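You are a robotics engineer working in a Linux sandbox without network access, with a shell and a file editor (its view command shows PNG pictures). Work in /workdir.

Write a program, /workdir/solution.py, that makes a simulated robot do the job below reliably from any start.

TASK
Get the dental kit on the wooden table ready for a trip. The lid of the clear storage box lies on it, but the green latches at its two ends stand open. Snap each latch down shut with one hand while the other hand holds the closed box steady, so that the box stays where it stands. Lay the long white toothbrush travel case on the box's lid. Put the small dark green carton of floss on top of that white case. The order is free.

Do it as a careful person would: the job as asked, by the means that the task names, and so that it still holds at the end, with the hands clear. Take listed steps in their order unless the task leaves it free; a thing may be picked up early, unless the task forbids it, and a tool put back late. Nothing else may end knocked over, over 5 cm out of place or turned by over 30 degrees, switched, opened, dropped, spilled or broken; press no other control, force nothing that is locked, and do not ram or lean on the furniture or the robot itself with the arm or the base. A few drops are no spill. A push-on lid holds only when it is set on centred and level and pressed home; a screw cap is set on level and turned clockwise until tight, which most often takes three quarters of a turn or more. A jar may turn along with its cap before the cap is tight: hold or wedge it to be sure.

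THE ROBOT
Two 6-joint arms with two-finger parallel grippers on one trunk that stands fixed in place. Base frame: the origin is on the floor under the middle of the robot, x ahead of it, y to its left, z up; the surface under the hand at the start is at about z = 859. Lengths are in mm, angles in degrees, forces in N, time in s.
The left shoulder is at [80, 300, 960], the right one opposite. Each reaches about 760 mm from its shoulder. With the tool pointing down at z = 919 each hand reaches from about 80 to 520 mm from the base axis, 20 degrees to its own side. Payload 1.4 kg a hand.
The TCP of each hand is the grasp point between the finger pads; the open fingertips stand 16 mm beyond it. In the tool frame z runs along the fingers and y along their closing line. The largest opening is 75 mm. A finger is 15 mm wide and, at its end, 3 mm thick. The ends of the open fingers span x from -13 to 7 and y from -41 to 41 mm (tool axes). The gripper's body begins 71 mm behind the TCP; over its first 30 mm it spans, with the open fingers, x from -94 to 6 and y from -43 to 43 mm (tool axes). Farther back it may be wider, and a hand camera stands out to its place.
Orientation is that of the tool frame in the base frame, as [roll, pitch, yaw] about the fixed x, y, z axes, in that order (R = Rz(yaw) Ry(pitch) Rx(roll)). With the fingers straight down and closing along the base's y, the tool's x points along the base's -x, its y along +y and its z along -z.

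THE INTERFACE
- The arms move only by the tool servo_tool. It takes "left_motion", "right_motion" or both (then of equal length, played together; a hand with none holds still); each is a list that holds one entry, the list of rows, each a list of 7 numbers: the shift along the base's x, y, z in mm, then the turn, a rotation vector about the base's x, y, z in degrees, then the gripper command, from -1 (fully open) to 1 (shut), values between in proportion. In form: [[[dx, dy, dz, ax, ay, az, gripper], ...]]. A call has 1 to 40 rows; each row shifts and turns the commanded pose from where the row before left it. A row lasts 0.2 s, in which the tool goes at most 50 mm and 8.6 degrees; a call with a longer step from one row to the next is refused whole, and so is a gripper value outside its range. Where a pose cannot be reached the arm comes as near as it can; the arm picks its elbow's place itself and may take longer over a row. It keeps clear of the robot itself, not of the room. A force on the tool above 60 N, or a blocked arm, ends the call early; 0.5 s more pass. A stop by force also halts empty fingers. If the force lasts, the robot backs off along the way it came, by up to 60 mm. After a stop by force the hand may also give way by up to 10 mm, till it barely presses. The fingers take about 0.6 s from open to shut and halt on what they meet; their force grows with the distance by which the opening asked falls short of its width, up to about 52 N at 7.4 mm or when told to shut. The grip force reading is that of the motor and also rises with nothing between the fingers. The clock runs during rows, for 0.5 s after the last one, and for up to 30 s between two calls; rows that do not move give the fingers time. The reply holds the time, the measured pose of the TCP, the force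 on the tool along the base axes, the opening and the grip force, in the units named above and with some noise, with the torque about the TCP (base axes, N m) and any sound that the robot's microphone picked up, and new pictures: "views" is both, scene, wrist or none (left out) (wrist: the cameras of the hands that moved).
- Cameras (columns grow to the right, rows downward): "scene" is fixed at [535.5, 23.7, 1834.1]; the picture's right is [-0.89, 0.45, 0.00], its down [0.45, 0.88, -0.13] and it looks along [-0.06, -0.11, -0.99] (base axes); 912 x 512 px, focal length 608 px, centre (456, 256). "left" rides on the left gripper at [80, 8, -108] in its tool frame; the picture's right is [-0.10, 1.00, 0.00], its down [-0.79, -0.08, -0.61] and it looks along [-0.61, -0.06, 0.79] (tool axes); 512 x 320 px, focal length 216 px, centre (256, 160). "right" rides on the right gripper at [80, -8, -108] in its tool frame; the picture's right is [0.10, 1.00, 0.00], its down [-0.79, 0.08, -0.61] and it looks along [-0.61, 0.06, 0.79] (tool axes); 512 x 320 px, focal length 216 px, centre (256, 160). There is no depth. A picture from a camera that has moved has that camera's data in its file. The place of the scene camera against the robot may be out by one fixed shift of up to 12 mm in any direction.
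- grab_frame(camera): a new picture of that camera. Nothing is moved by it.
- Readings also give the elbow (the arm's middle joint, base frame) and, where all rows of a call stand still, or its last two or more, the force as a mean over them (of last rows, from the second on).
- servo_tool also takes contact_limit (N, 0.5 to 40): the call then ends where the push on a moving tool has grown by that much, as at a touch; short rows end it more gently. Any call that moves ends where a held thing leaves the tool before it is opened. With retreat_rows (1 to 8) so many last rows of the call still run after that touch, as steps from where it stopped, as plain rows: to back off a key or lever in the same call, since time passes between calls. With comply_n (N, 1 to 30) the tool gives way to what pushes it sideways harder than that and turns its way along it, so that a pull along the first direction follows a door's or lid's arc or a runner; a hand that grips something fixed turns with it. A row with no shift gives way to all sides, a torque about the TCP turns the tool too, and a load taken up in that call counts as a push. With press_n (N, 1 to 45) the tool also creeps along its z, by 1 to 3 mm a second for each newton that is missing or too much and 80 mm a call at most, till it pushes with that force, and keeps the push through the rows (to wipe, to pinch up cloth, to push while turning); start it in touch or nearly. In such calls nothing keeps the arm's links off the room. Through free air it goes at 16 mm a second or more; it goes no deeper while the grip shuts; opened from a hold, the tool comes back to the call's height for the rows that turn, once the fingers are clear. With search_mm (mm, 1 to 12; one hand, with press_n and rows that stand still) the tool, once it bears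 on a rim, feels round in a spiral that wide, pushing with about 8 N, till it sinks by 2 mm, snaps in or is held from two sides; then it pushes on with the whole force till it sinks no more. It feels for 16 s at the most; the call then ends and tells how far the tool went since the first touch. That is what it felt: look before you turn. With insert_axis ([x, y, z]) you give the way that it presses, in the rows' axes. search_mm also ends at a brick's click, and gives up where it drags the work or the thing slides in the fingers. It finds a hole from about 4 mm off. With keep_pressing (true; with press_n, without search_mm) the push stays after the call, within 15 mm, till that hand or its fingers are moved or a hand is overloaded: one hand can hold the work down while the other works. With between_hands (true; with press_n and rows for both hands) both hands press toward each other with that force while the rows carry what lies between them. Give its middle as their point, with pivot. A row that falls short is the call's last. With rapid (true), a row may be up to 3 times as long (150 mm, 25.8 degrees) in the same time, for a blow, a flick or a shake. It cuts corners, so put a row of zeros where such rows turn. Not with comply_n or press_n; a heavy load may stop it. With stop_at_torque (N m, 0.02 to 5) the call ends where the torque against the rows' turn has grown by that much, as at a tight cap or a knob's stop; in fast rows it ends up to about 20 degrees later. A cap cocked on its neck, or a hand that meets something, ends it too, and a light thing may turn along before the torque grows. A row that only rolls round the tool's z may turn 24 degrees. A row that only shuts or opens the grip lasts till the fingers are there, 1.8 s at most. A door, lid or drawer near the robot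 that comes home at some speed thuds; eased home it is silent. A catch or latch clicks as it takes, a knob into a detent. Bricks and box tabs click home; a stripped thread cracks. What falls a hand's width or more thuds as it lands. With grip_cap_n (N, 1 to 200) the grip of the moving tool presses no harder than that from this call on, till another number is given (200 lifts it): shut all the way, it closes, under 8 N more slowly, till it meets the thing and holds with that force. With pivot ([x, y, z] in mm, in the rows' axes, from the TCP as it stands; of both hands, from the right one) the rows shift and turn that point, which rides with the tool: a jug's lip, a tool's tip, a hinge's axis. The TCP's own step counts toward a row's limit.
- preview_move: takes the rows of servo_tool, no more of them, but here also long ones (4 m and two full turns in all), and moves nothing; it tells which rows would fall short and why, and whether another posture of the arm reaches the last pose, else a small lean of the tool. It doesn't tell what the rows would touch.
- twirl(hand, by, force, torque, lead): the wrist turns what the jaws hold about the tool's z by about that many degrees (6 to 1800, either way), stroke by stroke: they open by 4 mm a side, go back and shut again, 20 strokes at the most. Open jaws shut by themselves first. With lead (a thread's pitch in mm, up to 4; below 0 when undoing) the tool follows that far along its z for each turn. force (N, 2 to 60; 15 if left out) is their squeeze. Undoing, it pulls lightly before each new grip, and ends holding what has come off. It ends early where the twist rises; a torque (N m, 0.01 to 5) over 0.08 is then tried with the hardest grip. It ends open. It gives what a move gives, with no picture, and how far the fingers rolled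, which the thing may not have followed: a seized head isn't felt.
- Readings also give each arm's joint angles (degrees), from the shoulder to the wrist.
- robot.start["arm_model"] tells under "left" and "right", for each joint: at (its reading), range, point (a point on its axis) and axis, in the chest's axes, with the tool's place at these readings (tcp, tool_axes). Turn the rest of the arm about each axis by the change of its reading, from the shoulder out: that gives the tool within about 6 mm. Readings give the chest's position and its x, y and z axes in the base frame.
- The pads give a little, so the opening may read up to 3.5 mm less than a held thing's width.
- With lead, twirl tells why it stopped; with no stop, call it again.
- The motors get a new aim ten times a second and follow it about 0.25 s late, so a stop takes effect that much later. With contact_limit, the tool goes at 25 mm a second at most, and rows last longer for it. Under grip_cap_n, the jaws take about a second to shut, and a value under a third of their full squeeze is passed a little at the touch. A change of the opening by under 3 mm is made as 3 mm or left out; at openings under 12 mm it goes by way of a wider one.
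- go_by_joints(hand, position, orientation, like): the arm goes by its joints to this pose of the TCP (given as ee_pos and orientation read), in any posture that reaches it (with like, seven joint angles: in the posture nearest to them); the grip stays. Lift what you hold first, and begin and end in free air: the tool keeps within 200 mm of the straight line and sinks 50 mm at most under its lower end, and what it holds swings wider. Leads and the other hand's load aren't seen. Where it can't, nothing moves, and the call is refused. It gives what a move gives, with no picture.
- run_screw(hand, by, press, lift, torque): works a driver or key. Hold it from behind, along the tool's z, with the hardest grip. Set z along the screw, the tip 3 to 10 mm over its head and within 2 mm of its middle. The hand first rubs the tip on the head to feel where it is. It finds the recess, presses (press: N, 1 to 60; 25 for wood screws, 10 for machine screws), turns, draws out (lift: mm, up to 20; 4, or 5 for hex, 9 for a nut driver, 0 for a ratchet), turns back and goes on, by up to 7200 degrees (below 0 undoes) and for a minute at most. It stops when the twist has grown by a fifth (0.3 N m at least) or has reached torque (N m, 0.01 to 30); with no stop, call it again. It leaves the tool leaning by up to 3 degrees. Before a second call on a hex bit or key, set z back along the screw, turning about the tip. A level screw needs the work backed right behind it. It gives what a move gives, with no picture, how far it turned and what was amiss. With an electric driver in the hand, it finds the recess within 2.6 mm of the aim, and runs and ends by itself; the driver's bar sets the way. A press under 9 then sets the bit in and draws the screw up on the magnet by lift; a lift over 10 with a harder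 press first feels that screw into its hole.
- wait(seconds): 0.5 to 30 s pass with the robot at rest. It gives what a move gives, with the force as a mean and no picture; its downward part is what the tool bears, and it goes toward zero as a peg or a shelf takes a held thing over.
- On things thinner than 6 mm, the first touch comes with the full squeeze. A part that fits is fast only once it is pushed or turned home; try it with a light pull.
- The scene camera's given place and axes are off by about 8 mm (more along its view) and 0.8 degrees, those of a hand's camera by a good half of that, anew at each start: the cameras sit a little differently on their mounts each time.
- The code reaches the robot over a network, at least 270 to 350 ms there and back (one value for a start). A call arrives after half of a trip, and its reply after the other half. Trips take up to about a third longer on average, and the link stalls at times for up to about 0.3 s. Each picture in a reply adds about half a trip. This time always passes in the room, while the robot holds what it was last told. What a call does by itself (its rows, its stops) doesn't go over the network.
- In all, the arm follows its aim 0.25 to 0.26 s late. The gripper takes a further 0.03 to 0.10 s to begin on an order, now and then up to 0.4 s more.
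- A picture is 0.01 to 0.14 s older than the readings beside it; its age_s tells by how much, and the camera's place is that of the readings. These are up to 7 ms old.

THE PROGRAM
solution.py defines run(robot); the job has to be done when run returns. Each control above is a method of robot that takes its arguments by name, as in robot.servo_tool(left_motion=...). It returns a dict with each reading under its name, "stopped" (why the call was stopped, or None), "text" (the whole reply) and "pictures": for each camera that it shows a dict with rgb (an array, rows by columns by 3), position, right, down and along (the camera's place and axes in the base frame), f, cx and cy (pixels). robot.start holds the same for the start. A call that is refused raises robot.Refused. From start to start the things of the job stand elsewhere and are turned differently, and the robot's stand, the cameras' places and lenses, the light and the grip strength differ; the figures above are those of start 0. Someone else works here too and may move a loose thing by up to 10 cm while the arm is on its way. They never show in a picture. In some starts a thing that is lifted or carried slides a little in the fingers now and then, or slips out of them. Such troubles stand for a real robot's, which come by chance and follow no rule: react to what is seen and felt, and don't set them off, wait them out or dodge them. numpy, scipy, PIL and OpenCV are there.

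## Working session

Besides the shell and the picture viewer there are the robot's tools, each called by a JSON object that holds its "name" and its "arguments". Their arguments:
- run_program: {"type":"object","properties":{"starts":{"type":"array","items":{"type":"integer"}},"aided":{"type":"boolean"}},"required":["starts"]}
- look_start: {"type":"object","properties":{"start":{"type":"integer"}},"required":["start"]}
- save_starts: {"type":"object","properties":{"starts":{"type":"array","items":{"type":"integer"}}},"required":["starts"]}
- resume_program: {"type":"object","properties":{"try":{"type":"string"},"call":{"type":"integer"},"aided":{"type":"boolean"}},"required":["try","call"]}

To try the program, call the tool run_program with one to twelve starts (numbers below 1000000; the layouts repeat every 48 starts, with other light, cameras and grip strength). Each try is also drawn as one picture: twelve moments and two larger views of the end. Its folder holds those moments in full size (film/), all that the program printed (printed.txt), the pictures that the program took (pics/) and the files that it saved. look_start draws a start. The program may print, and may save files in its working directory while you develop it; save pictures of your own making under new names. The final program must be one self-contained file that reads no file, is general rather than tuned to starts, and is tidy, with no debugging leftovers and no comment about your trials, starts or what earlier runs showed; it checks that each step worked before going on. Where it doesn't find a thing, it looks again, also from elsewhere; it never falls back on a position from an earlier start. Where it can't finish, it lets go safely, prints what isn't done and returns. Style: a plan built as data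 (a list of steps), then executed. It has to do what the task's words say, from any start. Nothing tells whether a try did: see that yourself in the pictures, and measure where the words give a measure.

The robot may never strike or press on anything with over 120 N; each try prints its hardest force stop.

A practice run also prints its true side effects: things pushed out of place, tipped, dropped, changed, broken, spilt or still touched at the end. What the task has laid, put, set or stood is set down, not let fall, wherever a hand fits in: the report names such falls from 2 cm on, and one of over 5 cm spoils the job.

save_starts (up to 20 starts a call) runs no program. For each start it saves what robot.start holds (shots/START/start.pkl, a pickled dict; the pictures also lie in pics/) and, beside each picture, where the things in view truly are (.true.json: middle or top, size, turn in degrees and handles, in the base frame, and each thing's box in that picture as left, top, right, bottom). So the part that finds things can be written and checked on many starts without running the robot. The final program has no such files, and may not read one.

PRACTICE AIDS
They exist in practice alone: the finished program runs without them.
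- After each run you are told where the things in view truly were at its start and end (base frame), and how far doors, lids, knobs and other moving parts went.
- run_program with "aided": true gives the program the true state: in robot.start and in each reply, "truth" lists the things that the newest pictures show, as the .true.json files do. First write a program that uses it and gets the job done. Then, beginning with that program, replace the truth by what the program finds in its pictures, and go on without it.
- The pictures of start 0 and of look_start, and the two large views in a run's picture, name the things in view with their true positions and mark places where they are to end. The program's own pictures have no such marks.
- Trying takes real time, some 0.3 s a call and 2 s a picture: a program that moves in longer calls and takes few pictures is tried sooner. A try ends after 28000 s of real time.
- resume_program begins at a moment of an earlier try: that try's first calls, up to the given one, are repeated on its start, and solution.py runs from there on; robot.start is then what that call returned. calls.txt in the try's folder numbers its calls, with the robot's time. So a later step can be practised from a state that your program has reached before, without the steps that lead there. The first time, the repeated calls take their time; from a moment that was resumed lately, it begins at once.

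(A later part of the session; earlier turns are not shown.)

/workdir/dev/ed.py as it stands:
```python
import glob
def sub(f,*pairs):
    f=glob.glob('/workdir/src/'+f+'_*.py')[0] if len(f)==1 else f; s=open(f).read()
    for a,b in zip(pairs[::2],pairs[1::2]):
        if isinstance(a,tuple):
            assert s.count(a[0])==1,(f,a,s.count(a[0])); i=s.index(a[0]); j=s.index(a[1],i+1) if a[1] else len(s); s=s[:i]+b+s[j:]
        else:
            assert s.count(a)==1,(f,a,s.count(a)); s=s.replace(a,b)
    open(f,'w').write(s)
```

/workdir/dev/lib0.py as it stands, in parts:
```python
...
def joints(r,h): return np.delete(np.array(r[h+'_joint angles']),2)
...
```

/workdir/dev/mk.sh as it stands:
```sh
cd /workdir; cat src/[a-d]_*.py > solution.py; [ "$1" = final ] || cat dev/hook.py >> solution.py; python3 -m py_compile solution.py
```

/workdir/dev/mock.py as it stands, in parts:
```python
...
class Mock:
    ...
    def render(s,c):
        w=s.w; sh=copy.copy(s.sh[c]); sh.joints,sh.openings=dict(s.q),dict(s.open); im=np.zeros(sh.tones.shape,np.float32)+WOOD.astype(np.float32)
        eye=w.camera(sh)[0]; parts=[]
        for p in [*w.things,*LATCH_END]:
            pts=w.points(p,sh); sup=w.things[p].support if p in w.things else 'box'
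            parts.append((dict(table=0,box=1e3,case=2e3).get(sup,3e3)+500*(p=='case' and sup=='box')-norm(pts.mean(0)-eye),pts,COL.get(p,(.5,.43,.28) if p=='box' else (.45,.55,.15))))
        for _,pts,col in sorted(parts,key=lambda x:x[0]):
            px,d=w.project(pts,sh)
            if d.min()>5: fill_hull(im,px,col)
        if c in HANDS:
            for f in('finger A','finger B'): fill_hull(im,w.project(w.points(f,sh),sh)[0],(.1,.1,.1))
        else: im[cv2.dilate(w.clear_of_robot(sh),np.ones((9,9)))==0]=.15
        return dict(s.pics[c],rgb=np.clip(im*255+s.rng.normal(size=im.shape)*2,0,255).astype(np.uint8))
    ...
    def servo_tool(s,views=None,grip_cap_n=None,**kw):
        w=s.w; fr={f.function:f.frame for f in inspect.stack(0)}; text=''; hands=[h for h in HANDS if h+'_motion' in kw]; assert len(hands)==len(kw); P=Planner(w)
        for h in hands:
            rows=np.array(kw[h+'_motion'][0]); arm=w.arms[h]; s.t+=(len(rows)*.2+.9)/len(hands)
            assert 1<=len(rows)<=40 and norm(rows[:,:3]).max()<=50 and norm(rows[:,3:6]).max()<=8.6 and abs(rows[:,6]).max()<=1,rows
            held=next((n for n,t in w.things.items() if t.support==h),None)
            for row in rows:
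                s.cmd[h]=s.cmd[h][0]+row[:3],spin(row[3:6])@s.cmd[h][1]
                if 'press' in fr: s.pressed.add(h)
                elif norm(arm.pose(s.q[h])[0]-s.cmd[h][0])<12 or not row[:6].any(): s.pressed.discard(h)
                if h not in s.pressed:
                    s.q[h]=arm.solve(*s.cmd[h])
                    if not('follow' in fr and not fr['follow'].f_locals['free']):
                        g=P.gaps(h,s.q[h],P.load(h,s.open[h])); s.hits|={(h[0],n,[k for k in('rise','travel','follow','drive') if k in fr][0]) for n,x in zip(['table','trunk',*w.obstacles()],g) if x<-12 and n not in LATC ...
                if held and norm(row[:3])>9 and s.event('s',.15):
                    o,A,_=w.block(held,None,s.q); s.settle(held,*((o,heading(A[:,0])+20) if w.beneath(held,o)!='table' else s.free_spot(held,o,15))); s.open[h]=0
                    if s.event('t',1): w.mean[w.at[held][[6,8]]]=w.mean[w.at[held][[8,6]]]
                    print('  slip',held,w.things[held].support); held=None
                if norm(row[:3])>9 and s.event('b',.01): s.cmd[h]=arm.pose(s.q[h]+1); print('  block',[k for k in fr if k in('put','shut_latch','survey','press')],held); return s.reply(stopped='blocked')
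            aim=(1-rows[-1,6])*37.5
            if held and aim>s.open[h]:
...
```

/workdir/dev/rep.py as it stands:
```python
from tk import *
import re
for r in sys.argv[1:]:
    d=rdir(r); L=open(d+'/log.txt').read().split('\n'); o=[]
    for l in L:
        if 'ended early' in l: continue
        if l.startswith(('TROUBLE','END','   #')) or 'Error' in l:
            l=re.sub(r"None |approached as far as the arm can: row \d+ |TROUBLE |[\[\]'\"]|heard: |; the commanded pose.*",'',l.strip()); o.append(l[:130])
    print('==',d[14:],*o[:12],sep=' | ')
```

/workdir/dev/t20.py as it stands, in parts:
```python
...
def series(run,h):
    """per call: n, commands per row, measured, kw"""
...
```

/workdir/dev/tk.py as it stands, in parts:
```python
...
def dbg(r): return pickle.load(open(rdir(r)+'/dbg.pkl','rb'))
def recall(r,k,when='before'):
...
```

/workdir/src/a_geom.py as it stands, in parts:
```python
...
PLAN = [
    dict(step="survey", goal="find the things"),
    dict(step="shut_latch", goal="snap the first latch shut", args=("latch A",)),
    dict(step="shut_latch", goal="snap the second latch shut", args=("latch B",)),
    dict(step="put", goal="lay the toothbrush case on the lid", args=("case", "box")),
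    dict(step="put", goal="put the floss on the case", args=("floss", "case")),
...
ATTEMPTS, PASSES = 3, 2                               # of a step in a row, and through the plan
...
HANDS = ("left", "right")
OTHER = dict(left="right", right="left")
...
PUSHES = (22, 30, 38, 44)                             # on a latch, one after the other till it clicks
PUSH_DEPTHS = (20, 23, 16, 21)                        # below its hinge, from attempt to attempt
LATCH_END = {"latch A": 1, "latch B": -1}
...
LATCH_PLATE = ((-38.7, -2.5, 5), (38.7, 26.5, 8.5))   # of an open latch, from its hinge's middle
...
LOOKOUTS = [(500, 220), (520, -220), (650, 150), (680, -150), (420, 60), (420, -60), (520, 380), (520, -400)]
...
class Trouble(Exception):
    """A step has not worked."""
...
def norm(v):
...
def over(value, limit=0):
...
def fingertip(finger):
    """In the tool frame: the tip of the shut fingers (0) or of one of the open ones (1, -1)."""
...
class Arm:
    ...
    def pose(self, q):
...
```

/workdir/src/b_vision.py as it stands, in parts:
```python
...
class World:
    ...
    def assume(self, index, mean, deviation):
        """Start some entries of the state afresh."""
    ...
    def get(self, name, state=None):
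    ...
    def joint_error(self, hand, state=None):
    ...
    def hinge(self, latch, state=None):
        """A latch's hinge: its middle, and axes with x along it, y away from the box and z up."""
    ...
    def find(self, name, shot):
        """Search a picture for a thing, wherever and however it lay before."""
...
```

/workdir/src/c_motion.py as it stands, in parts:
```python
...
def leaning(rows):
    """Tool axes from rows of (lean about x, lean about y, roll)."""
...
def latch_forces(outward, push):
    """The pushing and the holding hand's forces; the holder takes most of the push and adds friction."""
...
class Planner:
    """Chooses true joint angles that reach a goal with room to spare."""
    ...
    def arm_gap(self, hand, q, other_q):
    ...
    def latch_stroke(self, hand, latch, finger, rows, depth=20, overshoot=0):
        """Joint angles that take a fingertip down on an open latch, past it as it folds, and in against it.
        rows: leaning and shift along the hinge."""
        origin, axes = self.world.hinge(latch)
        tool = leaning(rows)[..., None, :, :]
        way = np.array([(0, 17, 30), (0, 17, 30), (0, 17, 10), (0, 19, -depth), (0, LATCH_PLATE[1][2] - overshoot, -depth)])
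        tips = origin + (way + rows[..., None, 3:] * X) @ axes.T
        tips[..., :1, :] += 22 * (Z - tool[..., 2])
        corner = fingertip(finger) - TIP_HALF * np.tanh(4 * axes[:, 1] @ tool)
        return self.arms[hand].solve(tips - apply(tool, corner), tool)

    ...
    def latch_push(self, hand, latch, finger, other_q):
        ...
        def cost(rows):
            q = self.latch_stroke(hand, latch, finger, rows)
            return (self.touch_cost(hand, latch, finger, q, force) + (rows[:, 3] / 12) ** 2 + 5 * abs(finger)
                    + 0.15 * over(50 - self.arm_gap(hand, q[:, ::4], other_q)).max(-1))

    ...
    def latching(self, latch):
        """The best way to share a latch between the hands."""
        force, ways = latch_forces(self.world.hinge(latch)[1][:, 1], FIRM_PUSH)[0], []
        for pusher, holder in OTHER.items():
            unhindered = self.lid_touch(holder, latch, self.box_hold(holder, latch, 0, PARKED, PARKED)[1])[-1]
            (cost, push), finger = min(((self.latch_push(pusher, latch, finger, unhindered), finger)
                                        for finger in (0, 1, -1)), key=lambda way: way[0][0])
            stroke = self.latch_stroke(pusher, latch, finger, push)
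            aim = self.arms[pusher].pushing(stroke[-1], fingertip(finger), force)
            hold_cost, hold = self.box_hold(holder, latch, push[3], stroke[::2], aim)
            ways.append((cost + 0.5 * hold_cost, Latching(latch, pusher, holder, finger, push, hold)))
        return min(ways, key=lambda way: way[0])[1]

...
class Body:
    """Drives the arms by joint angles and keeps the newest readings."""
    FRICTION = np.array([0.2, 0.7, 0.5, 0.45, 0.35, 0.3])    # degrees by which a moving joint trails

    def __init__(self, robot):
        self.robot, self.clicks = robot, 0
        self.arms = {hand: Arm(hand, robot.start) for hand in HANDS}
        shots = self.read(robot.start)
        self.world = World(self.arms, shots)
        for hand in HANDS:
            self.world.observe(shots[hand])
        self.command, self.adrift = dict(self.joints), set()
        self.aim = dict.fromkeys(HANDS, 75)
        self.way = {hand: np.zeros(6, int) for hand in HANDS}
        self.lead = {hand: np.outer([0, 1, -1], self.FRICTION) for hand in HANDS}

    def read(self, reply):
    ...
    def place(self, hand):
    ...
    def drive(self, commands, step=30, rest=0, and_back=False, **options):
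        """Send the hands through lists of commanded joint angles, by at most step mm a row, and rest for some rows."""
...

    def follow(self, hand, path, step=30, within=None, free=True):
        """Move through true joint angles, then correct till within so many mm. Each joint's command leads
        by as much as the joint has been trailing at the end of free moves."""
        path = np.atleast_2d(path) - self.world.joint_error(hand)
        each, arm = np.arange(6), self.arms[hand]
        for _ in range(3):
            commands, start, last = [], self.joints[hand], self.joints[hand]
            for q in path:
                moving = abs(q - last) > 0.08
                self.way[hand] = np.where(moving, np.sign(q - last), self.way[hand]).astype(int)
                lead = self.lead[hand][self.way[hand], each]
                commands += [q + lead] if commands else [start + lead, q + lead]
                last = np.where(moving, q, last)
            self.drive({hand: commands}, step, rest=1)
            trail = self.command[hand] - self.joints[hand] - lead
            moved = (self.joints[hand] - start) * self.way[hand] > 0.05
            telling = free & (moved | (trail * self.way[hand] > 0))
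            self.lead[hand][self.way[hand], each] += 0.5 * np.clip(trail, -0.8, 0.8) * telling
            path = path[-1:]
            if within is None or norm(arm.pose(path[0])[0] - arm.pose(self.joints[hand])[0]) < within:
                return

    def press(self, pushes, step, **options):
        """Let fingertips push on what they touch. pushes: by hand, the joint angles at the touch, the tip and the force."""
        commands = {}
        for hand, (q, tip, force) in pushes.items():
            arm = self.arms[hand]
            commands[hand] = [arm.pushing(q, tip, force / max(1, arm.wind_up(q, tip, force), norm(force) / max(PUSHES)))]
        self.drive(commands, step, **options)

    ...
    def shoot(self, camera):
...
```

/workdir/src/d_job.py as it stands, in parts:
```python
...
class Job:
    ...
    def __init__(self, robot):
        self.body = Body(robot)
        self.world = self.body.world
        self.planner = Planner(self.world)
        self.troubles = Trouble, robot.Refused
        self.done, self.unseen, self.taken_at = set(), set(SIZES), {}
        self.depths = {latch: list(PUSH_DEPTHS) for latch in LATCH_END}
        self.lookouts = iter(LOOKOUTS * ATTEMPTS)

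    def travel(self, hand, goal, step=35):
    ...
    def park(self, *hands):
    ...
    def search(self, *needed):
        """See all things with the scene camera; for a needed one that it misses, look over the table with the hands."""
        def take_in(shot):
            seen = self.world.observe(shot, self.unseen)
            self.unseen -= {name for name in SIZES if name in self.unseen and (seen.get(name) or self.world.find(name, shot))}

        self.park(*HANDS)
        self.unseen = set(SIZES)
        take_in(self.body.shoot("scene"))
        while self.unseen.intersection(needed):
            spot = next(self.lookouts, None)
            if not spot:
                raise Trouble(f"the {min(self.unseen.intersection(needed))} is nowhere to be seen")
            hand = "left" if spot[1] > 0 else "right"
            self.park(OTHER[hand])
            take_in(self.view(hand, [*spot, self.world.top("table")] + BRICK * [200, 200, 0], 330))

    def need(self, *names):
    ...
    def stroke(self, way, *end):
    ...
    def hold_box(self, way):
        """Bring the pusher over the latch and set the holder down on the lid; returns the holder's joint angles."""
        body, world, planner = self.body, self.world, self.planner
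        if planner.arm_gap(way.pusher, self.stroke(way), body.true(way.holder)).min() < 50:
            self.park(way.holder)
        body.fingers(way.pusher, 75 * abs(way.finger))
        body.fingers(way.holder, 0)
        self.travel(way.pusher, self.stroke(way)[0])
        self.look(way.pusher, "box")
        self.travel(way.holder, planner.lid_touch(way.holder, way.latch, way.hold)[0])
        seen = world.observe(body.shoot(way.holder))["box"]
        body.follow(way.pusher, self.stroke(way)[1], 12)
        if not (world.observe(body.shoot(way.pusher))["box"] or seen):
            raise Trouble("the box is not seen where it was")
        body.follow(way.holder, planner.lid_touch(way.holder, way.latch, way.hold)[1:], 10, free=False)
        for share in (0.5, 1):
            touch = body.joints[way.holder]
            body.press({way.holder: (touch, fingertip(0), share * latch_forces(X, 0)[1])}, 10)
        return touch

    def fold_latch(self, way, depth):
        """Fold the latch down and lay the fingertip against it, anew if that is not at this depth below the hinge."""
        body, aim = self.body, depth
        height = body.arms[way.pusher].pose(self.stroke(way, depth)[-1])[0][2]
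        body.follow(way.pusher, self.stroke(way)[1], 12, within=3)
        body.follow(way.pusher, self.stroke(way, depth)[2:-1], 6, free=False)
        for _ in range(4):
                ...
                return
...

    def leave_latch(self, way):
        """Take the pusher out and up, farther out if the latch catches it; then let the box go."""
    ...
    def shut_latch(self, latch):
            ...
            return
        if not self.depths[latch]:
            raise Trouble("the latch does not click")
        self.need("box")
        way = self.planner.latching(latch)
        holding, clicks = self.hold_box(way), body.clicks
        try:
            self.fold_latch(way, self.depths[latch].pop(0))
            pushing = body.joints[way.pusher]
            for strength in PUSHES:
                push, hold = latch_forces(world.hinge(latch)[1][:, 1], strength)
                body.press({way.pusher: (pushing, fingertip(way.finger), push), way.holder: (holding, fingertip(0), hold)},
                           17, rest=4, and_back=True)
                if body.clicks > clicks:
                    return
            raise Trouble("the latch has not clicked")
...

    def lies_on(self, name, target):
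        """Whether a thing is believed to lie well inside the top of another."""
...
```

```bash
cd /workdir/dev && python3 - <<'E'
from ed import sub
sub('a',('PUSH_DEPTHS =','LATCH_END'),'PUSH_DEPTHS = (18, 24)                                # below its hinge, for a level and for an upright finger\n')
sub('c',
('        way = np.array([(0, 17, 30)','        tips = origin + (way'),'''        way = np.array([(0, 16, 30), (0, 16, 30), (0, 17, 10), (0, 16.5, -6), (0, 14, 3 - depth),
                        (0, LATCH_PLATE[1][2] - overshoot, -depth)])
''',
'down on an open latch, past it as it folds, and in against it.','from above an open latch round with it till it is down.',
'q[:, ::4], other_q','q[:, ::5], other_q','stroke[::2], aim','stroke[[0, 2, -1]], aim',
'[0.2, 0.7, 0.5, 0.45, 0.35, 0.3]','[0.17, 0.73, 0.45, 0.32, 0.3, 0.24]',
'''        self.way = {hand: np.zeros(6, int) for hand in HANDS}
        self.lead = {hand: np.outer([0, 1, -1], self.FRICTION) for hand in HANDS}
''','''        self.lead = {hand: np.zeros(6) for hand in HANDS}
''',
('    def follow(','    def press('),'''    def follow(self, hand, path, step=30, within=None):
        """Move through true joint angles, then correct till within so many mm."""
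        arm, path = self.arms[hand], np.atleast_2d(path) - self.world.joint_error(hand)
        path += over(arm.low[2] - 2 - path[:, 2:3]) * [0, -0.5, 1, -0.5, 0, 0]      # beyond reach: as near as may be
        correction = 0
        for _ in range(3):
            commands, last = [], self.joints[hand]
            for q in path:
                moving = abs(q - last) > 0.08
                self.lead[hand] = lead = np.where(moving, np.sign(q - last) * self.FRICTION, self.lead[hand])
                commands += ([] if commands else [last + lead]) + [q + lead + correction]
                last = np.where(moving, q, last)
            self.drive({hand: commands}, step, rest=1)
            if within is None or norm(arm.pose(path[-1])[0] - arm.pose(self.joints[hand])[0]) < within:
                return
            path, correction = path[-1:], correction + 0.5 * (path[-1] - self.joints[hand])

''')
sub('d',
('    def fold_latch','    def leave_latch'),'''    def fold_latch(self, way):
        """Fold the latch down till the fingertip lies against it, anew if that is too near the hinge.
        Returns whether the latch has clicked already."""
        body, arm = self.body, self.body.arms[way.pusher]
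        depth = np.interp(-leaning(way.push)[2, 2], (0, 1), PUSH_DEPTHS) + self.deeper[way.latch]
        height = arm.pose(self.stroke(way, depth)[-1])[0][2]
        body.follow(way.pusher, self.stroke(way)[1], 12, within=4)
        body.follow(way.pusher, self.stroke(way)[2:4], 5)
        depth -= over(arm.pose(self.stroke(way)[3])[0][2] - body.place(way.pusher)[2])
        for count in range(3):
            if count:
                body.follow(way.pusher, self.stroke(way)[3], 8)
            clicks = body.clicks
            body.follow(way.pusher, self.stroke(way, depth, 2)[4:], 3)
            too_high = body.place(way.pusher)[2] - height
            if too_high < 3 or body.clicks > clicks:
                break
            depth += min(too_high - 1, 5)
        return body.clicks > clicks

    def snap_latch(self, way, holding):
        """Push on the folded latch, harder each time, till it clicks; the holder pushes against that."""
        body, outward = self.body, self.world.hinge(way.latch)[1][:, 1]
        touch, clicks = body.joints[way.pusher], body.clicks
        shut = body.arms[way.pusher].pose(self.stroke(way)[-1])[0]
        for strength in PUSHES:
            push, hold = latch_forces(outward, strength)
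            body.press({way.pusher: (touch, fingertip(way.finger), push), way.holder: (holding, fingertip(0), hold)},
                       17, rest=4, and_back=True)
            if body.clicks > clicks:
                return
            if (shut - body.place(way.pusher)) @ outward > 3:
                self.deeper[way.latch] = max(self.deeper[way.latch] - 4, -5)
                raise Trouble("the finger has slid off the latch")
        self.deeper[way.latch] += 3
        raise Trouble("the latch has not clicked")

''',
('        if not self.depths[latch]','    def lies_on'),'''        self.need("box")
        way = self.planner.latching(latch)
        holding = self.hold_box(way)
        try:
            if not self.fold_latch(way):
                self.snap_latch(way, holding)
            self.done.add(latch)
        finally:
            world.assume(world.at[latch], *((0, 2) if latch in self.done else (30, 30)))
            self.leave_latch(way)

''',
'''        self.depths = {latch: list(PUSH_DEPTHS) for latch in LATCH_END}
        self.lookouts = iter(LOOKOUTS * ATTEMPTS)
''','''        self.deeper, self.lookouts = dict.fromkeys(LATCH_END, 0), iter(LOOKOUTS * ATTEMPTS)
''')
import re
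s=open('/workdir/src/d_job.py').read().replace(', free=False',''); open('/workdir/src/d_job.py','w').write(s)
sub('/workdir/dev/mock.py',"not('follow' in fr and not fr['follow'].f_locals['free'])","not('follow' in fr and fr['follow'].f_locals['step']<=10 and not fr['follow'].f_locals['within'])")
E
cat > t23.py <<'E'
"""latch angles that find() gives in scene pictures, against the truth"""
from tk import *
for run in sys.argv[1:]:
    D,MV,st=dbg(run); o=[]
    for k,d in enumerate(D):
        if d['shot'][0]=='scene' and d['kind']=='observe' and 'box' in d['before'][2] and len(d['args'][0])>2:
            w,sh,rgb,d=recall(run,k,'after'); a=[w.get(l)[0] for l in LATCH_END]; f=w.find('box',sh)
            o.append('%d: %.0f,%.0f>%s%.0f,%.0f'%(k,*a,'' if f else 'NONE',*[w.get(l)[0] for l in LATCH_END]))
    print(run,*o,sep=' | ')
E
python3 t23.py 016:9 016:26 016:13 016:11 016:20 016:1 014:9 014:11 014:13
```

```text
016:9
016:26
016:13
016:11
016:20
016:1
014:9
014:11
014:13
```

```bash
cd /workdir/dev && sed -i "s/len(d\['args'\]\[0\])>2/isinstance(d['args'][0],set)/" t23.py && python3 t23.py 016:9 016:26 016:13 016:11 016:20 016:1 014:9 014:11 014:13
```

```text
016:9 | 24: -0,-0>-0,-0 | 34: -0,-0>-0,-0 | 35: -0,-0>-1,-0
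016:26 | 25: -0,0>-0,0 | 32: -0,0>10,12 | 33: -0,0>-0,0
016:13 | 24: 0,3>0,4 | 31: 1,4>1,4 | 32: 1,4>1,4
016:11 | 18: 4,33>-2,61 | 22: 4,48>4,49 | 32: 4,0>-0,92 | 39: 4,0>-0,92 | 40: 4,0>-0,93
016:20 | 15: 68,87>67,87 | 28: 0,3>0,3 | 35: 1,3>1,3 | 36: 1,4>1,4
016:1 | 15: 3,87>4,87 | 25: 5,1>5,1 | 32: 5,1>5,1 | 33: 5,1>5,1
014:9 | 13: 86,91>86,91 | 15: 86,91>86,91 | 17: 85,91>86,91 | 27: 85,0>85,0 | 37: 85,0>85,0 | 38: 85,0>85,0 | 39: 85,0>85,0 | 40: 85,0>85,0 | 41: 85,0>85,0 | 50: 85,1>85,1 | 53: 85,1>85,1 | 56: 85,1>85,1 | 57: 85,1>85,1 | 58: 85,1>85,1 | 59: 85,1>85,1
014:11 | 24: 1,1>0,1 | 34: 0,1>0,1 | 35: 0,1>0,1
014:13 | 15: 80,85>85,85 | 20: 90,85>90,85 | 24: 82,85>87,85 | 37: 89,3>89,4 | 44: 89,4>89,4 | 45: 89,4>89,4 | 46: 89,4>89,4 | 47: 89,4>89,4 | 48: 89,4>89,4 | 56: 0,4>0,4
```

```bash
cd /workdir/dev && python3 - <<'E'
from ed import sub
sub('d','''        self.park(*HANDS)
        for entry in PLAN:''','''        self.park(*HANDS)
        self.world.find("box", self.body.shoot("scene"))
        for entry in PLAN:''','@ outward > 3:','@ outward > 2:')
E
sh mk.sh; (timeout 400 python3 mock.py 11:n > /tmp/a.txt 2>&1 & timeout 400 python3 mock.py 15:ms > /tmp/b.txt 2>&1; wait); cat /tmp/a.txt /tmp/b.txt
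```

```text
== 11:n
  | [0.0, 0.0] | ('box', array([-4., -9.])) | ('case', array([-1.,  6.])) |  | t608 cpu82 | the finger has slid off the latch #32 | the finger has slid off the latch #60 | the finger has slid off the latch #88 | the finger has slid off the latch #116 | the finger has slid off the latch #148
== 15:ms
  move case [-18.9 -58.4   0. ]
  slip case table
  | [0.0, 0.0] | ('box', array([-3., 16.])) | ('case', array([-1.,  3.])) |  | t357 cpu51 | the finger has slid off the latch #34 | the case is not squarely between the fingers #117
```

```bash
cd /workdir/dev && python3 - <<'E'
from ed import sub
sub('/workdir/dev/mock.py',"            for row in rows:\n","            for k,row in enumerate(rows):\n","if 'press' in fr: s.pressed.add(h)","if 'press' in fr or ('fold_latch' in fr and fr['follow'].f_locals['step']==3 and k>=len(rows)-3): s.pressed.add(h)")
E
(timeout 400 python3 mock.py 11:n > /tmp/a.txt 2>&1 & timeout 400 python3 mock.py 35:mst > /tmp/b.txt 2>&1; wait); cat /tmp/a.txt /tmp/b.txt
```

```text
== 11:n
  | [0.0, 0.0] | ('box', array([-3., -8.])) | ('case', array([-1.,  7.])) |  | t324 cpu44 | the latch has not clicked #35
== 35:mst
  move case [ 31.3 -16.7   0. ]
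  slip case table
  | [0.0, 0.0] | ('box', array([ 4., -2.])) | ('case', array([0., 0.])) |  | t283 cpu45 | the case is not squarely between the fingers #81
```

{"name": "run_program", "arguments": {"starts": [11,20,15,35,74], "aided": true}}

```text
start 11: the program ran to its end; ended at 253 s after 102 calls; force stops 0; side effects: none; picture: runs/017_start11/film.png
truly, at the start (base frame, mm): clear storage box middle [523.0, -49.0, 885.0], turned -100.0 degrees; clear box front latch middle [384.0, -19.0, 932.0], turned to 90.0 degrees (shut 0.0, open 90.0); clear box back latch middle [663.0, -70.0, 932.0], turned to 90.0 degrees (shut 0.0, open 90.0); toothbrush travel case middle [573.0, -217.0, 866.0], turned 101.0 degrees; clear box lid middle [523.0, -49.0, 926.0], turned -100.0 degrees; mint floss pack middle [475.0, 166.0, 860.0], turned -115.0 degrees; throat lozenges pack middle [569.0, 205.0, 870.0], turned 179.0 degrees; whitening strips box middle [451.0, -51.0, 869.0], turned -100.0 degrees; floss picks box middle [562.0, -56.0, 869.0], turned -100.0 degrees; toothbrush middle [540.0, -22.0, 893.0], turned -100.0 degrees; cotton scarf middle [656.0, 515.0, 851.0], its own corners [[404.0, 771.0, 851.0], [406.0, 275.0, 853.0], [906.0, 263.0, 851.0], [904.0, 760.0, 851.0]], 100% lying open; guest towel middle [647.0, -534.0, 851.0], its own corners [[391.0, -375.0, 851.0], [383.0, -666.0, 854.0], [884.0, -685.0, 851.0], [893.0, -394.0, 852.0]], 100% lying open; battery tester button middle [783.0, -249.0, 870.0], slid to -0.0 (shut 0.0, open 2.0); battery tester middle [800.0, -236.0, 861.0], turned -99.0 degrees; rechargeable battery middle [775.0, -84.0, 861.0], turned -87.0 degrees; rechargeable battery middle [777.0, 71.0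, 861.0], turned -95.0 degrees
truly, at the end (base frame, mm): clear storage box middle [525.0, -51.0, 885.0], turned -101.0 degrees; clear box front latch middle [396.0, -21.0, 914.0], turned to -0.0 degrees (shut 0.0, open 90.0); clear box back latch middle [657.0, -71.0, 914.0], turned to -0.0 degrees (shut 0.0, open 90.0); toothbrush travel case middle [517.0, -38.0, 948.0], turned 84.0 degrees; clear box lid middle [525.0, -51.0, 926.0], turned -101.0 degrees; mint floss pack middle [513.0, -39.0, 974.0], turned -157.0 degrees; throat lozenges pack middle [569.0, 205.0, 870.0], turned 179.0 degrees; whitening strips box middle [454.0, -53.0, 869.0], turned -101.0 degrees; guest towel middle [647.0, -534.0, 851.0], its own corners [[391.0, -375.0, 851.0], [383.0, -666.0, 854.0], [884.0, -685.0, 851.0], [893.0, -394.0, 852.0]], 100% lying open
truly, parts that move: clear box front latch turns from 0 (shut) to 90 (open) degrees: 90 at the start, -0 to 90 on the way, -0 at the end; clear box back latch turns from 0 (shut) to 90 (open) degrees: 90 at the start, -0 to 90 on the way, -0 at the end; battery tester button slides from 0 (shut) to 2 (open) mm: -0 at the start, -0 to -0 on the way, -0 at the end

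start 20: the program ran to its end; ended at 247 s after 98 calls; force stops 0; side effects: none; picture: runs/017_start20/film.png
truly, at the start (base frame, mm): clear storage box middle [529.0, 40.0, 892.0], turned 98.0 degrees; clear box front latch middle [670.0, 55.0, 939.0], turned to 90.0 degrees (shut 0.0, open 90.0); clear box back latch middle [390.0, 14.0, 939.0], turned to 90.0 degrees (shut 0.0, open 90.0); toothbrush travel case middle [457.0, -215.0, 873.0], turned 159.0 degrees; clear box lid middle [529.0, 40.0, 933.0], turned 98.0 degrees; mint floss pack middle [497.0, 174.0, 866.0], turned 29.0 degrees; throat lozenges pack middle [624.0, 243.0, 878.0], turned -180.0 degrees; floss picks box middle [490.0, 34.0, 876.0], turned 98.0 degrees; whitening strips box middle [596.0, 64.0, 876.0], turned 98.0 degrees; toothbrush middle [522.0, 8.0, 900.0], turned 98.0 degrees; cotton scarf middle [608.0, 553.0, 857.0], its own corners [[353.0, 807.0, 858.0], [361.0, 310.0, 859.0], [860.0, 304.0, 858.0], [853.0, 801.0, 858.0]], 100% lying open; guest towel middle [611.0, -496.0, 858.0], its own corners [[354.0, -340.0, 858.0], [348.0, -631.0, 860.0], [850.0, -644.0, 858.0], [856.0, -352.0, 859.0]], 100% lying open; rechargeable battery middle [734.0, 111.0, 868.0], turned -94.0 degrees; rechargeable battery middle [734.0, 80.0, 868.0], turned -90.0 degrees; rechargeable battery middle [734.0, 49.0, 868.0], turned -86.0 degrees; battery dish middle [734.0, 33.0, 866.0], turned -90.0 degrees
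truly, at the end (base frame, mm): clear storage box middle [531.0, 39.0, 892.0], turned 99.0 degrees; clear box front latch middle [663.0, 54.0, 920.0], turned to -0.0 degrees (shut 0.0, open 90.0); clear box back latch middle [400.0, 14.0, 920.0], turned to -0.0 degrees (shut 0.0, open 90.0); toothbrush travel case middle [527.0, 32.0, 954.0], turned 103.0 degrees; clear box lid middle [531.0, 39.0, 933.0], turned 99.0 degrees; mint floss pack middle [522.0, 32.0, 980.0], turned 30.0 degrees; guest towel middle [611.0, -496.0, 858.0], its own corners [[354.0, -340.0, 858.0], [348.0, -631.0, 860.0], [850.0, -644.0, 858.0], [856.0, -352.0, 859.0]], 100% lying open; cotton scarf middle [608.0, 553.0, 857.0], its own corners [[353.0, 807.0, 858.0], [361.0, 310.0, 859.0], [860.0, 304.0, 858.0], [853.0, 801.0, 858.0]], 100% lying open; throat lozenges pack middle [624.0, 243.0, 878.0], turned -180.0 degrees
truly, parts that move: clear box front latch turns from 0 (shut) to 90 (open) degrees: 90 at the start, -0 to 90 on the way, -0 at the end; clear box back latch turns from 0 (shut) to 90 (open) degrees: 90 at the start, -0 to 90 on the way, -0 at the end; battery tester button slides from 0 (shut) to 2 (open) mm: -0 at the start, -0 to -0 on the way, -0 at the end

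start 15: the program ran to its end; ended at 700 s after 261 calls; force stops 0; side effects: none; picture: runs/017_start15/film.png
truly, at the start (base frame, mm): clear storage box middle [556.0, 134.0, 889.0], turned 117.0 degrees; clear box front latch middle [685.0, 194.0, 936.0], turned to 90.0 degrees (shut 0.0, open 90.0); clear box back latch middle [433.0, 65.0, 936.0], turned to 90.0 degrees (shut 0.0, open 90.0); toothbrush travel case middle [567.0, -122.0, 870.0], turned 105.0 degrees; clear box lid middle [556.0, 134.0, 930.0], turned 117.0 degrees; mint floss pack middle [459.0, 300.0, 863.0], turned 134.0 degrees; throat lozenges pack middle [521.0, 321.0, 873.0], turned -176.0 degrees; floss picks box middle [521.0, 116.0, 873.0], turned 117.0 degrees; whitening strips box middle [612.0, 180.0, 873.0], turned 117.0 degrees; toothbrush middle [559.0, 102.0, 897.0], turned 117.0 degrees; guest towel middle [675.0, -409.0, 855.0], its own corners [[408.0, -270.0, 855.0], [422.0, -561.0, 857.0], [924.0, -540.0, 855.0], [909.0, -249.0, 856.0]], 100% lying open; rechargeable battery middle [757.0, 205.0, 865.0], turned -90.0 degrees; rechargeable battery middle [759.0, 174.0, 865.0], turned -86.0 degrees; cotton scarf middle [601.0, 638.0, 854.0], its own corners [[330.0, 874.0, 855.0], [371.0, 379.0, 856.0], [870.0, 407.0, 855.0], [829.0, 902.0, 855.0]], 100% lying open; rechargeable battery middle [761.0, 143.0, 865.0], turned -82.0 degrees; battery dish middle [762.0, 127.0, 863.0], turned -86.0 degrees
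truly, at the end (base frame, mm): clear storage box middle [550.0, 126.0, 889.0], turned 117.0 degrees; clear box front latch middle [671.0, 182.0, 917.0], turned to -0.0 degrees (shut 0.0, open 90.0); clear box back latch middle [433.0, 62.0, 917.0], turned to -0.0 degrees (shut 0.0, open 90.0); toothbrush travel case middle [538.0, 113.0, 951.0], turned 126.0 degrees; clear box lid middle [550.0, 126.0, 930.0], turned 117.0 degrees; mint floss pack middle [543.0, 115.0, 977.0], turned -167.0 degrees; throat lozenges pack middle [521.0, 321.0, 873.0], turned -176.0 degrees; floss picks box middle [515.0, 110.0, 873.0], turned 116.0 degrees; whitening strips box middle [607.0, 173.0, 873.0], turned 116.0 degrees; toothbrush middle [554.0, 96.0, 897.0], turned 117.0 degrees; guest towel middle [675.0, -409.0, 855.0], its own corners [[408.0, -270.0, 855.0], [422.0, -561.0, 857.0], [924.0, -540.0, 855.0], [909.0, -249.0, 856.0]], 100% lying open; cotton scarf middle [601.0, 638.0, 854.0], its own corners [[330.0, 874.0, 855.0], [371.0, 379.0, 856.0], [870.0, 407.0, 855.0], [829.0, 902.0, 855.0]], 100% lying open
truly, parts that move: clear box front latch turns from 0 (shut) to 90 (open) degrees: 90 at the start, -0 to 90 on the way, -0 at the end; clear box back latch turns from 0 (shut) to 90 (open) degrees: 90 at the start, -0 to 90 on the way, -0 at the end; battery tester button slides from 0 (shut) to 2 (open) mm: -0 at the start, -0 to -0 on the way, -0 at the end
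Not done: snap the second latch shut (a move ended early (stopped in row 13 (right hand): the arm was blocked; the commanded pose is now the measured one))

start 35: the program ran to its end; ended at 265 s after 104 calls; force stops 0; side effects: none; picture: runs/017_start35/film.png
truly, at the start (base frame, mm): clear storage box middle [483.0, 90.0, 890.0], turned -99.0 degrees; clear box front latch middle [344.0, 118.0, 937.0], turned to 90.0 degrees (shut 0.0, open 90.0); clear box back latch middle [623.0, 72.0, 937.0], turned to 90.0 degrees (shut 0.0, open 90.0); toothbrush travel case middle [497.0, -179.0, 871.0], turned -157.0 degrees; clear box lid middle [483.0, 90.0, 931.0], turned -99.0 degrees; mint floss pack middle [384.0, 228.0, 865.0], turned 87.0 degrees; throat lozenges pack middle [476.0, 276.0, 875.0], turned -178.0 degrees; toothbrush middle [499.0, 118.0, 898.0], turned -99.0 degrees; whitening strips box middle [411.0, 87.0, 874.0], turned -99.0 degrees; floss picks box middle [522.0, 83.0, 874.0], turned -99.0 degrees; guest towel middle [596.0, -459.0, 856.0], its own corners [[334.0, -311.0, 856.0], [338.0, -603.0, 859.0], [840.0, -600.0, 856.0], [836.0, -308.0, 857.0]], 100% lying open; cotton scarf middle [559.0, 589.0, 856.0], its own corners [[296.0, 834.0, 856.0], [320.0, 338.0, 858.0], [820.0, 349.0, 856.0], [796.0, 845.0, 856.0]], 100% lying open; rechargeable battery middle [700.0, 151.0, 866.0], turned -92.0 degrees; battery tester button middle [719.0, -168.0, 875.0], slid to -0.0 (shut 0.0, open 2.0); rechargeable battery middle [701.0, 120.0, 866.0], turned -88.0 degrees; battery tester middle [736.0, -155.0, 866.0], turned -96.0 degrees
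truly, at the end (base frame, mm): clear storage box middle [480.0, 90.0, 890.0], turned -100.0 degrees; clear box front latch middle [350.0, 119.0, 919.0], turned to -0.0 degrees (shut 0.0, open 90.0); clear box back latch middle [612.0, 71.0, 919.0], turned to -0.0 degrees (shut 0.0, open 90.0); toothbrush travel case middle [479.0, 93.0, 953.0], turned -87.0 degrees; clear box lid middle [480.0, 90.0, 931.0], turned -100.0 degrees; mint floss pack middle [481.0, 94.0, 978.0], turned -177.0 degrees; throat lozenges pack middle [476.0, 276.0, 875.0], turned -178.0 degrees; whitening strips box middle [409.0, 88.0, 874.0], turned -100.0 degrees; guest towel middle [596.0, -459.0, 856.0], its own corners [[334.0, -311.0, 856.0], [338.0, -603.0, 859.0], [840.0, -600.0, 856.0], [836.0, -308.0, 857.0]], 100% lying open; cotton scarf middle [559.0, 589.0, 856.0], its own corners [[296.0, 834.0, 856.0], [320.0, 338.0, 858.0], [820.0, 349.0, 856.0], [796.0, 845.0, 856.0]], 100% lying open; toothbrush middle [498.0, 117.0, 898.0], turned -100.0 degrees; floss picks box middle [520.0, 83.0, 874.0], turned -100.0 degrees
truly, parts that move: clear box front latch turns from 0 (shut) to 90 (open) degrees: 90 at the start, -0 to 90 on the way, -0 at the end; clear box back latch turns from 0 (shut) to 90 (open) degrees: 90 at the start, -0 to 90 on the way, -0 at the end; battery tester button slides from 0 (shut) to 2 (open) mm: -0 at the start, -0 to -0 on the way, -0 at the end

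start 74: the program ran to its end; ended at 263 s after 102 calls; force stops 0; side effects: none; picture: runs/017_start74/film.png
truly, at the start (base frame, mm): clear storage box middle [546.0, 24.0, 892.0], turned 97.0 degrees; clear box front latch middle [687.0, 36.0, 939.0], turned to 90.0 degrees (shut 0.0, open 90.0); clear box back latch middle [406.0, 2.0, 939.0], turned to 90.0 degrees (shut 0.0, open 90.0); toothbrush travel case middle [459.0, -179.0, 873.0], turned 129.0 degrees; clear box lid middle [546.0, 24.0, 933.0], turned 97.0 degrees; mint floss pack middle [627.0, 249.0, 867.0], turned -115.0 degrees; throat lozenges pack middle [631.0, 168.0, 879.0], turned 176.0 degrees; floss picks box middle [506.0, 19.0, 876.0], turned 97.0 degrees; whitening strips box middle [613.0, 47.0, 876.0], turned 97.0 degrees; toothbrush middle [537.0, -7.0, 900.0], turned 97.0 degrees; guest towel middle [627.0, -493.0, 858.0], its own corners [[383.0, -318.0, 858.0], [355.0, -608.0, 860.0], [855.0, -659.0, 858.0], [882.0, -369.0, 859.0]], 100% lying open; cotton scarf middle [704.0, 553.0, 858.0], its own corners [[469.0, 825.0, 858.0], [439.0, 330.0, 859.0], [937.0, 286.0, 858.0], [967.0, 781.0, 858.0]], 100% lying open; rechargeable battery middle [796.0, 102.0, 868.0], turned -98.0 degrees
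truly, at the end (base frame, mm): clear storage box middle [550.0, 24.0, 892.0], turned 97.0 degrees; clear box front latch middle [683.0, 35.0, 920.0], turned to -0.0 degrees (shut 0.0, open 90.0); clear box back latch middle [419.0, 3.0, 920.0], turned to -0.0 degrees (shut 0.0, open 90.0); toothbrush travel case middle [545.0, 22.0, 955.0], turned 98.0 degrees; clear box lid middle [550.0, 24.0, 933.0], turned 97.0 degrees; mint floss pack middle [547.0, 24.0, 981.0], turned -151.0 degrees; guest towel middle [627.0, -493.0, 858.0], its own corners [[383.0, -318.0, 858.0], [355.0, -608.0, 860.0], [855.0, -659.0, 858.0], [882.0, -369.0, 859.0]], 100% lying open
truly, parts that move: clear box front latch turns from 0 (shut) to 90 (open) degrees: 90 at the start, -0 to 90 on the way, -0 at the end; clear box back latch turns from 0 (shut) to 90 (open) degrees: 90 at the start, -0 to 90 on the way, -0 at the end; battery tester button slides from 0 (shut) to 2 (open) mm: -0 at the start, -0 to -0 on the way, -0 at the end
```

```bash
cd /workdir/dev && python3 rep.py 017:11 017:20 017:15 017:35 017:74; python3 t19.py 017:11 017:20 017:15 017:35 017:74; grep -n "plan latch" ../runs/017_start15/log.txt | head -3
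```

```text
== | 017_start11 | #31 click | #50 click | END #102 cpu 34
== | 017_start20 | #32 click | #51 click | END #98 cpu 32
== | 017_start15 | #31 click | the finger has slid off the latch #53 | #80 stopped in row 15 (right hand): the arm was blocked | the finger has slid off the latch #108 | #191 stopped in row 12 (right hand): the arm was blocked | #220 stopped in row 13 (right hand): the arm was blocked | #248 stopped in row 13 (right hand): the arm was blocked | END #261 cpu 73
== | 017_start35 | #30 click | #54 click | END #104 cpu 34
== | 017_start74 | #31 click | #50 click | END #102 cpu 36
017:11 A l 0 lean17 16,30 16,29 18,-5 13,-28 P12,-28 P6,-29!CLICK 20,-19
017:11 B r -1 lean78 14,30 15,29 18,-7 12,-19 P12,-19 P9,-17!CLICK 20,-15 20,-22
017:20 A l 1 lean77 15,25 16,25 17,28 20,7 12,-19 P12,-18 P9,-19!CLICK 21,-19
017:20 B r 0 lean17 18,30 17,29 19,-4 12,-28 P12,-28 P7,-29!CLICK 22,-19
017:15 A l 1 lean73 15,29 15,29 18,-2 13,-20 P13,-19 P9,-22!CLICK 22,-19
017:15 B r 0 lean63 17,27 17,26 11,12 -4,11 10,12 -5,10 11,12 -6,11 P-19,12 29,-10 32,-27 31,-21
017:15 B r 0 lean24 17,29 17,27 17,-5 13,-25 P12,-26 P21,-35!CLICK!STOP 33,-23
017:15 B r 0 lean63 16,27 16,31 17,-10 9,-18 P9,-18 P8,-19 P6,-18 29,-20
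017:15 B r 0 lean22 16,27 16,28 17,-11 10,-16 P8,-15 P17,-15!STOP 17,-16 22,-16 23,-17
017:15 B r 0 lean22 16,28 16,27 17,-8 8,-18 P8,-19 P15,-21!STOP 31,-23 32,36
017:15 B r 0 lean26 17,27 17,26 17,-8 9,-17 P9,-17 P7,-17 P20,-23!STOP 31,-22
017:35 A l 0 lean19 15,29 16,30 17,-6 13,-28 P9,-28!CLICK 21,-20
017:35 B r 0 lean77 13,30 17,23 14,27 18,4 13,-11 17,-4 14,-16 18,-4 13,-26 P7,-29!CLICK 20,-16
017:74 A l 1 lean85 16,31 15,21 15,31 14,13 11,-18 P7,-20!CLICK 21,-17
017:74 B r 0 lean17 17,32 17,26 18,-9 12,-27 P10,-28 P8,-27!CLICK 21,-21
18:   plan latch A left right 1 [-63.  -37.5   5.9 -22.2] [  19.4  -18.8  157.9  -21.5 -191.4]
32:   plan latch B right left 0 [ 57.  -27.7 162.8  -2.7] [ -49.8  -11.7   19.1    1.1 -131.3]
55:   plan latch B right left 0 [  7.6 -22.6 160.3  -0.5] [ -56.1  -19.8   23.2   18.6 -182.9]
```

```bash
cd /workdir/dev && cat > t24.py <<'E'
from t20 import *
run=sys.argv[1]
S={h:series(run,h) for h in HANDS}
for n in map(int,sys.argv[2:]):
    Q={}
    for h in HANDS:
        arm,s=S[h]; k=[i for i,x in enumerate(s) if x[0]==n]
        if not k: continue
        _,C,q,kw,r=s[k[0]]; q0=s[k[0]-1][2]; pk=C[len(C)//2]; (p,R),(p2,R2)=arm.pose(q0),arm.pose(pk); Q[h]=q0,pk,q
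        print(n,h[0],len(C),'q0',q0,'peak',pk,'end',q,'lead %.0fmm %.0fdeg'%(norm(p2-p),np.degrees(norm(Rotation.from_matrix(R2@R.T).as_rotvec()))),'moved',arm.pose(q)[0]-p,'F',r[h+'_force'])
    w=recall(run,3)[0]; P=Planner(w)
    if len(Q)==2: print('  gaps',[round(float(P.arm_gap('left',Q['left'][a],Q['right'][b]))) for a,b in((0,0),(1,1),(0,1),(1,0),(2,2))],r['text'].split('\n')[-1])
E
python3 t24.py 017:15 79 80 191 220 248 | tr -s ' '; python3 t24.py 016:1 39 | tr -s ' '; python3 t7.py 017:15 44 53 | cut -c1-200
```

```text
79 l 18 q0 [-3.9 59.8 44.7 51. 35. 33.5] peak [-0.1 70.5 51.6 68.7 50.5 27.5] end [-4. 60.2 43.9 51.4 34.5 33.1] lead 181mm 35deg moved [0.6 0.5 1.1] F [5.6, 0.2, 12.3]
79 r 18 q0 [ 54.6 35.8 77.4 47.2 104.2 -109.9] peak [ 52. 36.1 74.4 24.1 109.4 -113.4] end [ 54.6 36.2 76.9 47.5 103.9 -109.9] lead 115mm 26deg moved [-0.1 1.3 -1.4] F [-2.2, -2.5, 0.3]
 gaps [83, 35, 62, 66, 82] chest axes: [[1.0, 0.0, 0.0003], [0.0, 1.0, 0.0001], [-0.0003, -0.0001, 1.0]]
80 l 24 q0 [-4. 60.2 43.9 51.4 34.5 33.1] peak [ 1.3 72.6 53.3 74.2 52.3 26.3] end [-3.1 59.5 45.6 48.7 32.1 33.3] lead 216mm 44deg moved [ -1.7 -11.5 5.1] F [-7.4, -0.2, -0.9]
80 r 24 q0 [ 54.6 36.2 76.9 47.5 103.9 -109.9] peak [ 51.1 36.2 73.3 15.7 111.3 -114.7] end [ 54.2 36.4 77.6 49.2 103.6 -109.1] lead 157mm 35deg moved [ -3.7 -10.2 -8.8] F [-1.5, -0.4, 0.3]
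 gaps [82, 27, 59, 60, 84] stopped in row 15 (right hand): the arm was blocked; the commanded pose is now the measured one
191 l 22 q0 [-2.6 53.9 50.9 64. 41.7 36.8] peak [ 2.4 65.2 59.8 82.3 62.5 30.2] end [-1.3 53.2 52.2 65.1 38.4 37.1] lead 186mm 42deg moved [-11. -16.4 8.5] F [-3.1, -0.5, 1.1]
191 r 22 q0 [ 55.6 44. 61.1 60.4 108.7 -106.5] peak [ 52.2 43.9 59. 27.7 115.9 -111.9] end [ 55.5 43.3 61.8 62.3 108.5 -105.9] lead 144mm 34deg moved [-5.1 -8.4 -0.2] F [-3.5, -2.8, 0.3]
 gaps [55, 11, -3, 26, 53] stopped in row 12 (right hand): the arm was blocked; the commanded pose is now the measured one
220 l 24 q0 [-2.2 45.8 68. 49.1 39. 42.5] peak [ 2.7 57.3 76.8 70.7 59.5 35.3] end [-1. 45.6 68.4 51. 36.9 42.7] lead 197mm 44deg moved [-10.7 -13.1 4.8] F [-4.7, -0.6, 1.4]
220 r 24 q0 [ 55.9 37. 73.9 53. 107.1 -109.9] peak [ 52.2 37.2 70.5 21.7 115.4 -114.4] end [ 55.4 36.8 74. 55.2 106.9 -109. ] lead 150mm 34deg moved [ -2.1 -10.3 -2. ] F [-1.0, -2.1, -0.5]
 gaps [74, 30, 7, 30, 66] stopped in row 13 (right hand): the arm was blocked; the commanded pose is now the measured one
248 l 28 q0 [-2.6 45.1 70.1 48.8 37.5 42.1] peak [ 3. 57.6 79.5 72.5 59.7 34. ] end [-1.2 45.5 69.7 51.7 34.7 42.3] lead 209mm 47deg moved [-11.4 -15.3 5.7] F [-0.6, -0.7, 1.8]
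248 r 28 q0 [ 54. 30.3 85.8 39.6 102.2 -109.9] peak [ 49.4 30.6 80.9 1.5 111.5 -115.5] end [ 53.5 29.9 86.3 43. 102. -109.1] lead 193mm 43deg moved [ -5.8 -14.7 -6.1] F [-2.5, -3.8, -2.1]
 gaps [96, 47, 46, 36, 90] stopped in row 13 (right hand): the arm was blocked; the commanded pose is now the measured one
39 l 30 q0 [ 1.8 45.2 59.4 59.9 77.9 111.9] peak [ 16. 46.6 60.5 56.6 44. 108.9] end [ 3.4 44.9 60.4 59.2 79.9 112.3] lead 214mm 41deg moved [-2.5 -9.3 -4.5] F [-7.7, 0.8, -0.9]
39 r 30 q0 [19.4 52.6 45.3 53.1 74.5 91.4] peak [28.9 67.7 54.2 70.1 71.1 88.3] end [20.4 51.9 46.5 50.4 74.2 91.7] lead 252mm 42deg moved [ 0. 11.8 5.2] F [-14.3, -8.4, 4.2]
 gaps [112, 0, 149, 6, 95] stopped in row 15 (left hand): the arm was blocked (hand on something outside); the commanded pose is now the measured one
#44 t120.5 l 5 pos [561 145 943] off [ -4 9 -36] 6deg dq [ 0 3 0 1 5 -1] F [10 2 8]  
#45 t122.5 l 5 pos [561 146 942] off [-11 21 -73] 12deg dq [ 0 5 2 2 10 -2] F [ 4 0 12]  
#46 t123.8 r 2 pos [419 56 972] off [1 4 2] 1deg dq [ 0 1 -0 -1 0 0] F [-2 -3 0]  
#47 t126.7 r 10 pos [422 60 957] off [ -6 -4 -25] 4deg dq [0 1 1 2 0 0] F [1 0 4]  
#48 t131.8 r 21 pos [434 70 956] off [ -4 -7 -32] 6deg dq [-0 2 0 4 0 0] F [-3 -1 4]  
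#49 t134.5 r 9 pos [423 61 957] off [ -7 -5 -16] 4deg dq [ 0 -0 1 3 0 1] F [ 6 5 -1]  
#50 t139.6 r 21 pos [434 71 955] off [ -4 -8 -37] 7deg dq [-0 2 0 4 0 0] F [-3 -2 5]  
#51 t142.5 r 10 pos [422 61 957] off [ -5 -5 -16] 4deg dq [ 0 -0 1 3 0 0] F [ 3 2 -1]  
#52 t147.5 r 21 pos [435 71 955] off [ -6 -9 -44] 8deg dq [-0 2 0 6 -0 1] F [-4 -3 4]  
#53 t152.2 l 18 pos [560 145 941] off [-10 21 -72] 13deg dq [ 0 5 2 2 11 -2] F [-6 -1 11] | r 18 pos [456 58 956] off [-27 4 -45] 10deg dq [ 1 1 2 6 -3 0] F [ 2 -0 3]  
```

```bash
cd /workdir/dev && cat > t25.py <<'E'
from t20 import *
R=[]
for d in sorted(glob.glob('/workdir/runs/0[1-9]*/dbg.pkl')):
    run=os.path.dirname(d)
    if run[-11:].lstrip('/')<sys.argv[1]: continue
    for h in HANDS:
        arm,S=series(run,h)
        for (_,_,q0,_,_),(n,C,q,kw,r) in zip(S,S[1:]):
            if OTHER[h]+'_motion' in kw and len(C)>7:
                k=abs(C-q0).max(1).argmax(); dq=C[k]-q0; (p,A),(p2,B)=arm.pose(q0),arm.pose(C[k])
                st=r['stopped'] if r['stopped'] and h in r['stopped'] else ''
                if abs(dq).max()>27 or st: R.append((abs(dq).max(),'%s%s#%d %s j%d %.0fmm %.0f° %s%s'%(run[14:].replace('_start',':'),h[0],n,dq.round().astype(int),abs(dq).argmax()+1,norm(p2-p),np.degrees(norm(Rotation.from_matrix(B@A.T).as_rotvec())),'click ' if 'click' in r['text'] else '',('STOP row %s of peak %d'%(st.split()[3],k+1)) if st else '')))
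for a,b in sorted(R): print('%.1f'%a,' '.join(b.split()))
E
python3 t25.py 014
```

```text
27.1 014:13l#72 [ 9 3 3 26 -27 9] j5 168mm 53°
27.1 014:13r#30 [ -3 12 3 -27 25 -4] j4 179mm 29°
27.3 017:20r#51 [ -6 0 -3 -27 18 -3] j4 159mm 36° click
27.3 014:13l#30 [ 9 3 4 26 -27 10] j5 169mm 53°
27.3 014:13l#71 [ 9 3 3 25 -27 10] j5 165mm 53°
27.6 014:13l#31 [ 9 3 2 27 -28 10] j5 170mm 54°
27.9 016:20r#95 [ -5 0 -3 -28 18 -3] j4 157mm 36° click
28.2 017:74r#50 [ -5 0 -4 -28 16 -3] j4 156mm 36° click
28.7 014:13r#31 [ -3 11 3 -29 25 -4] j4 180mm 30°
30.2 016:1r#77 [ 15 1 1 -2 -30 -3] j5 226mm 40° click
30.3 017:15r#247 [ -4 0 -4 -30 7 -4] j4 154mm 34°
30.6 017:11l#31 [ -5 0 -4 -31 17 -3] j4 168mm 38° click
31.0 016:11l#37 [ -5 0 -3 -31 16 -3] j4 165mm 38° click
31.3 017:15r#220 [ -4 0 -3 -31 8 -5] j4 150mm 34° STOP row 13 of peak 10
31.8 017:15r#80 [ -4 0 -4 -32 7 -5] j4 157mm 35° click STOP row 15 of peak 10
32.7 017:15r#191 [ -3 0 -2 -33 7 -5] j4 144mm 34° STOP row 12 of peak 9
33.9 016:1l#39 [ 14 1 1 -3 -34 -3] j5 214mm 41° click STOP row 15 of peak 13
38.1 017:15r#248 [ -5 0 -5 -38 9 -6] j4 193mm 43° STOP row 13 of peak 12
```

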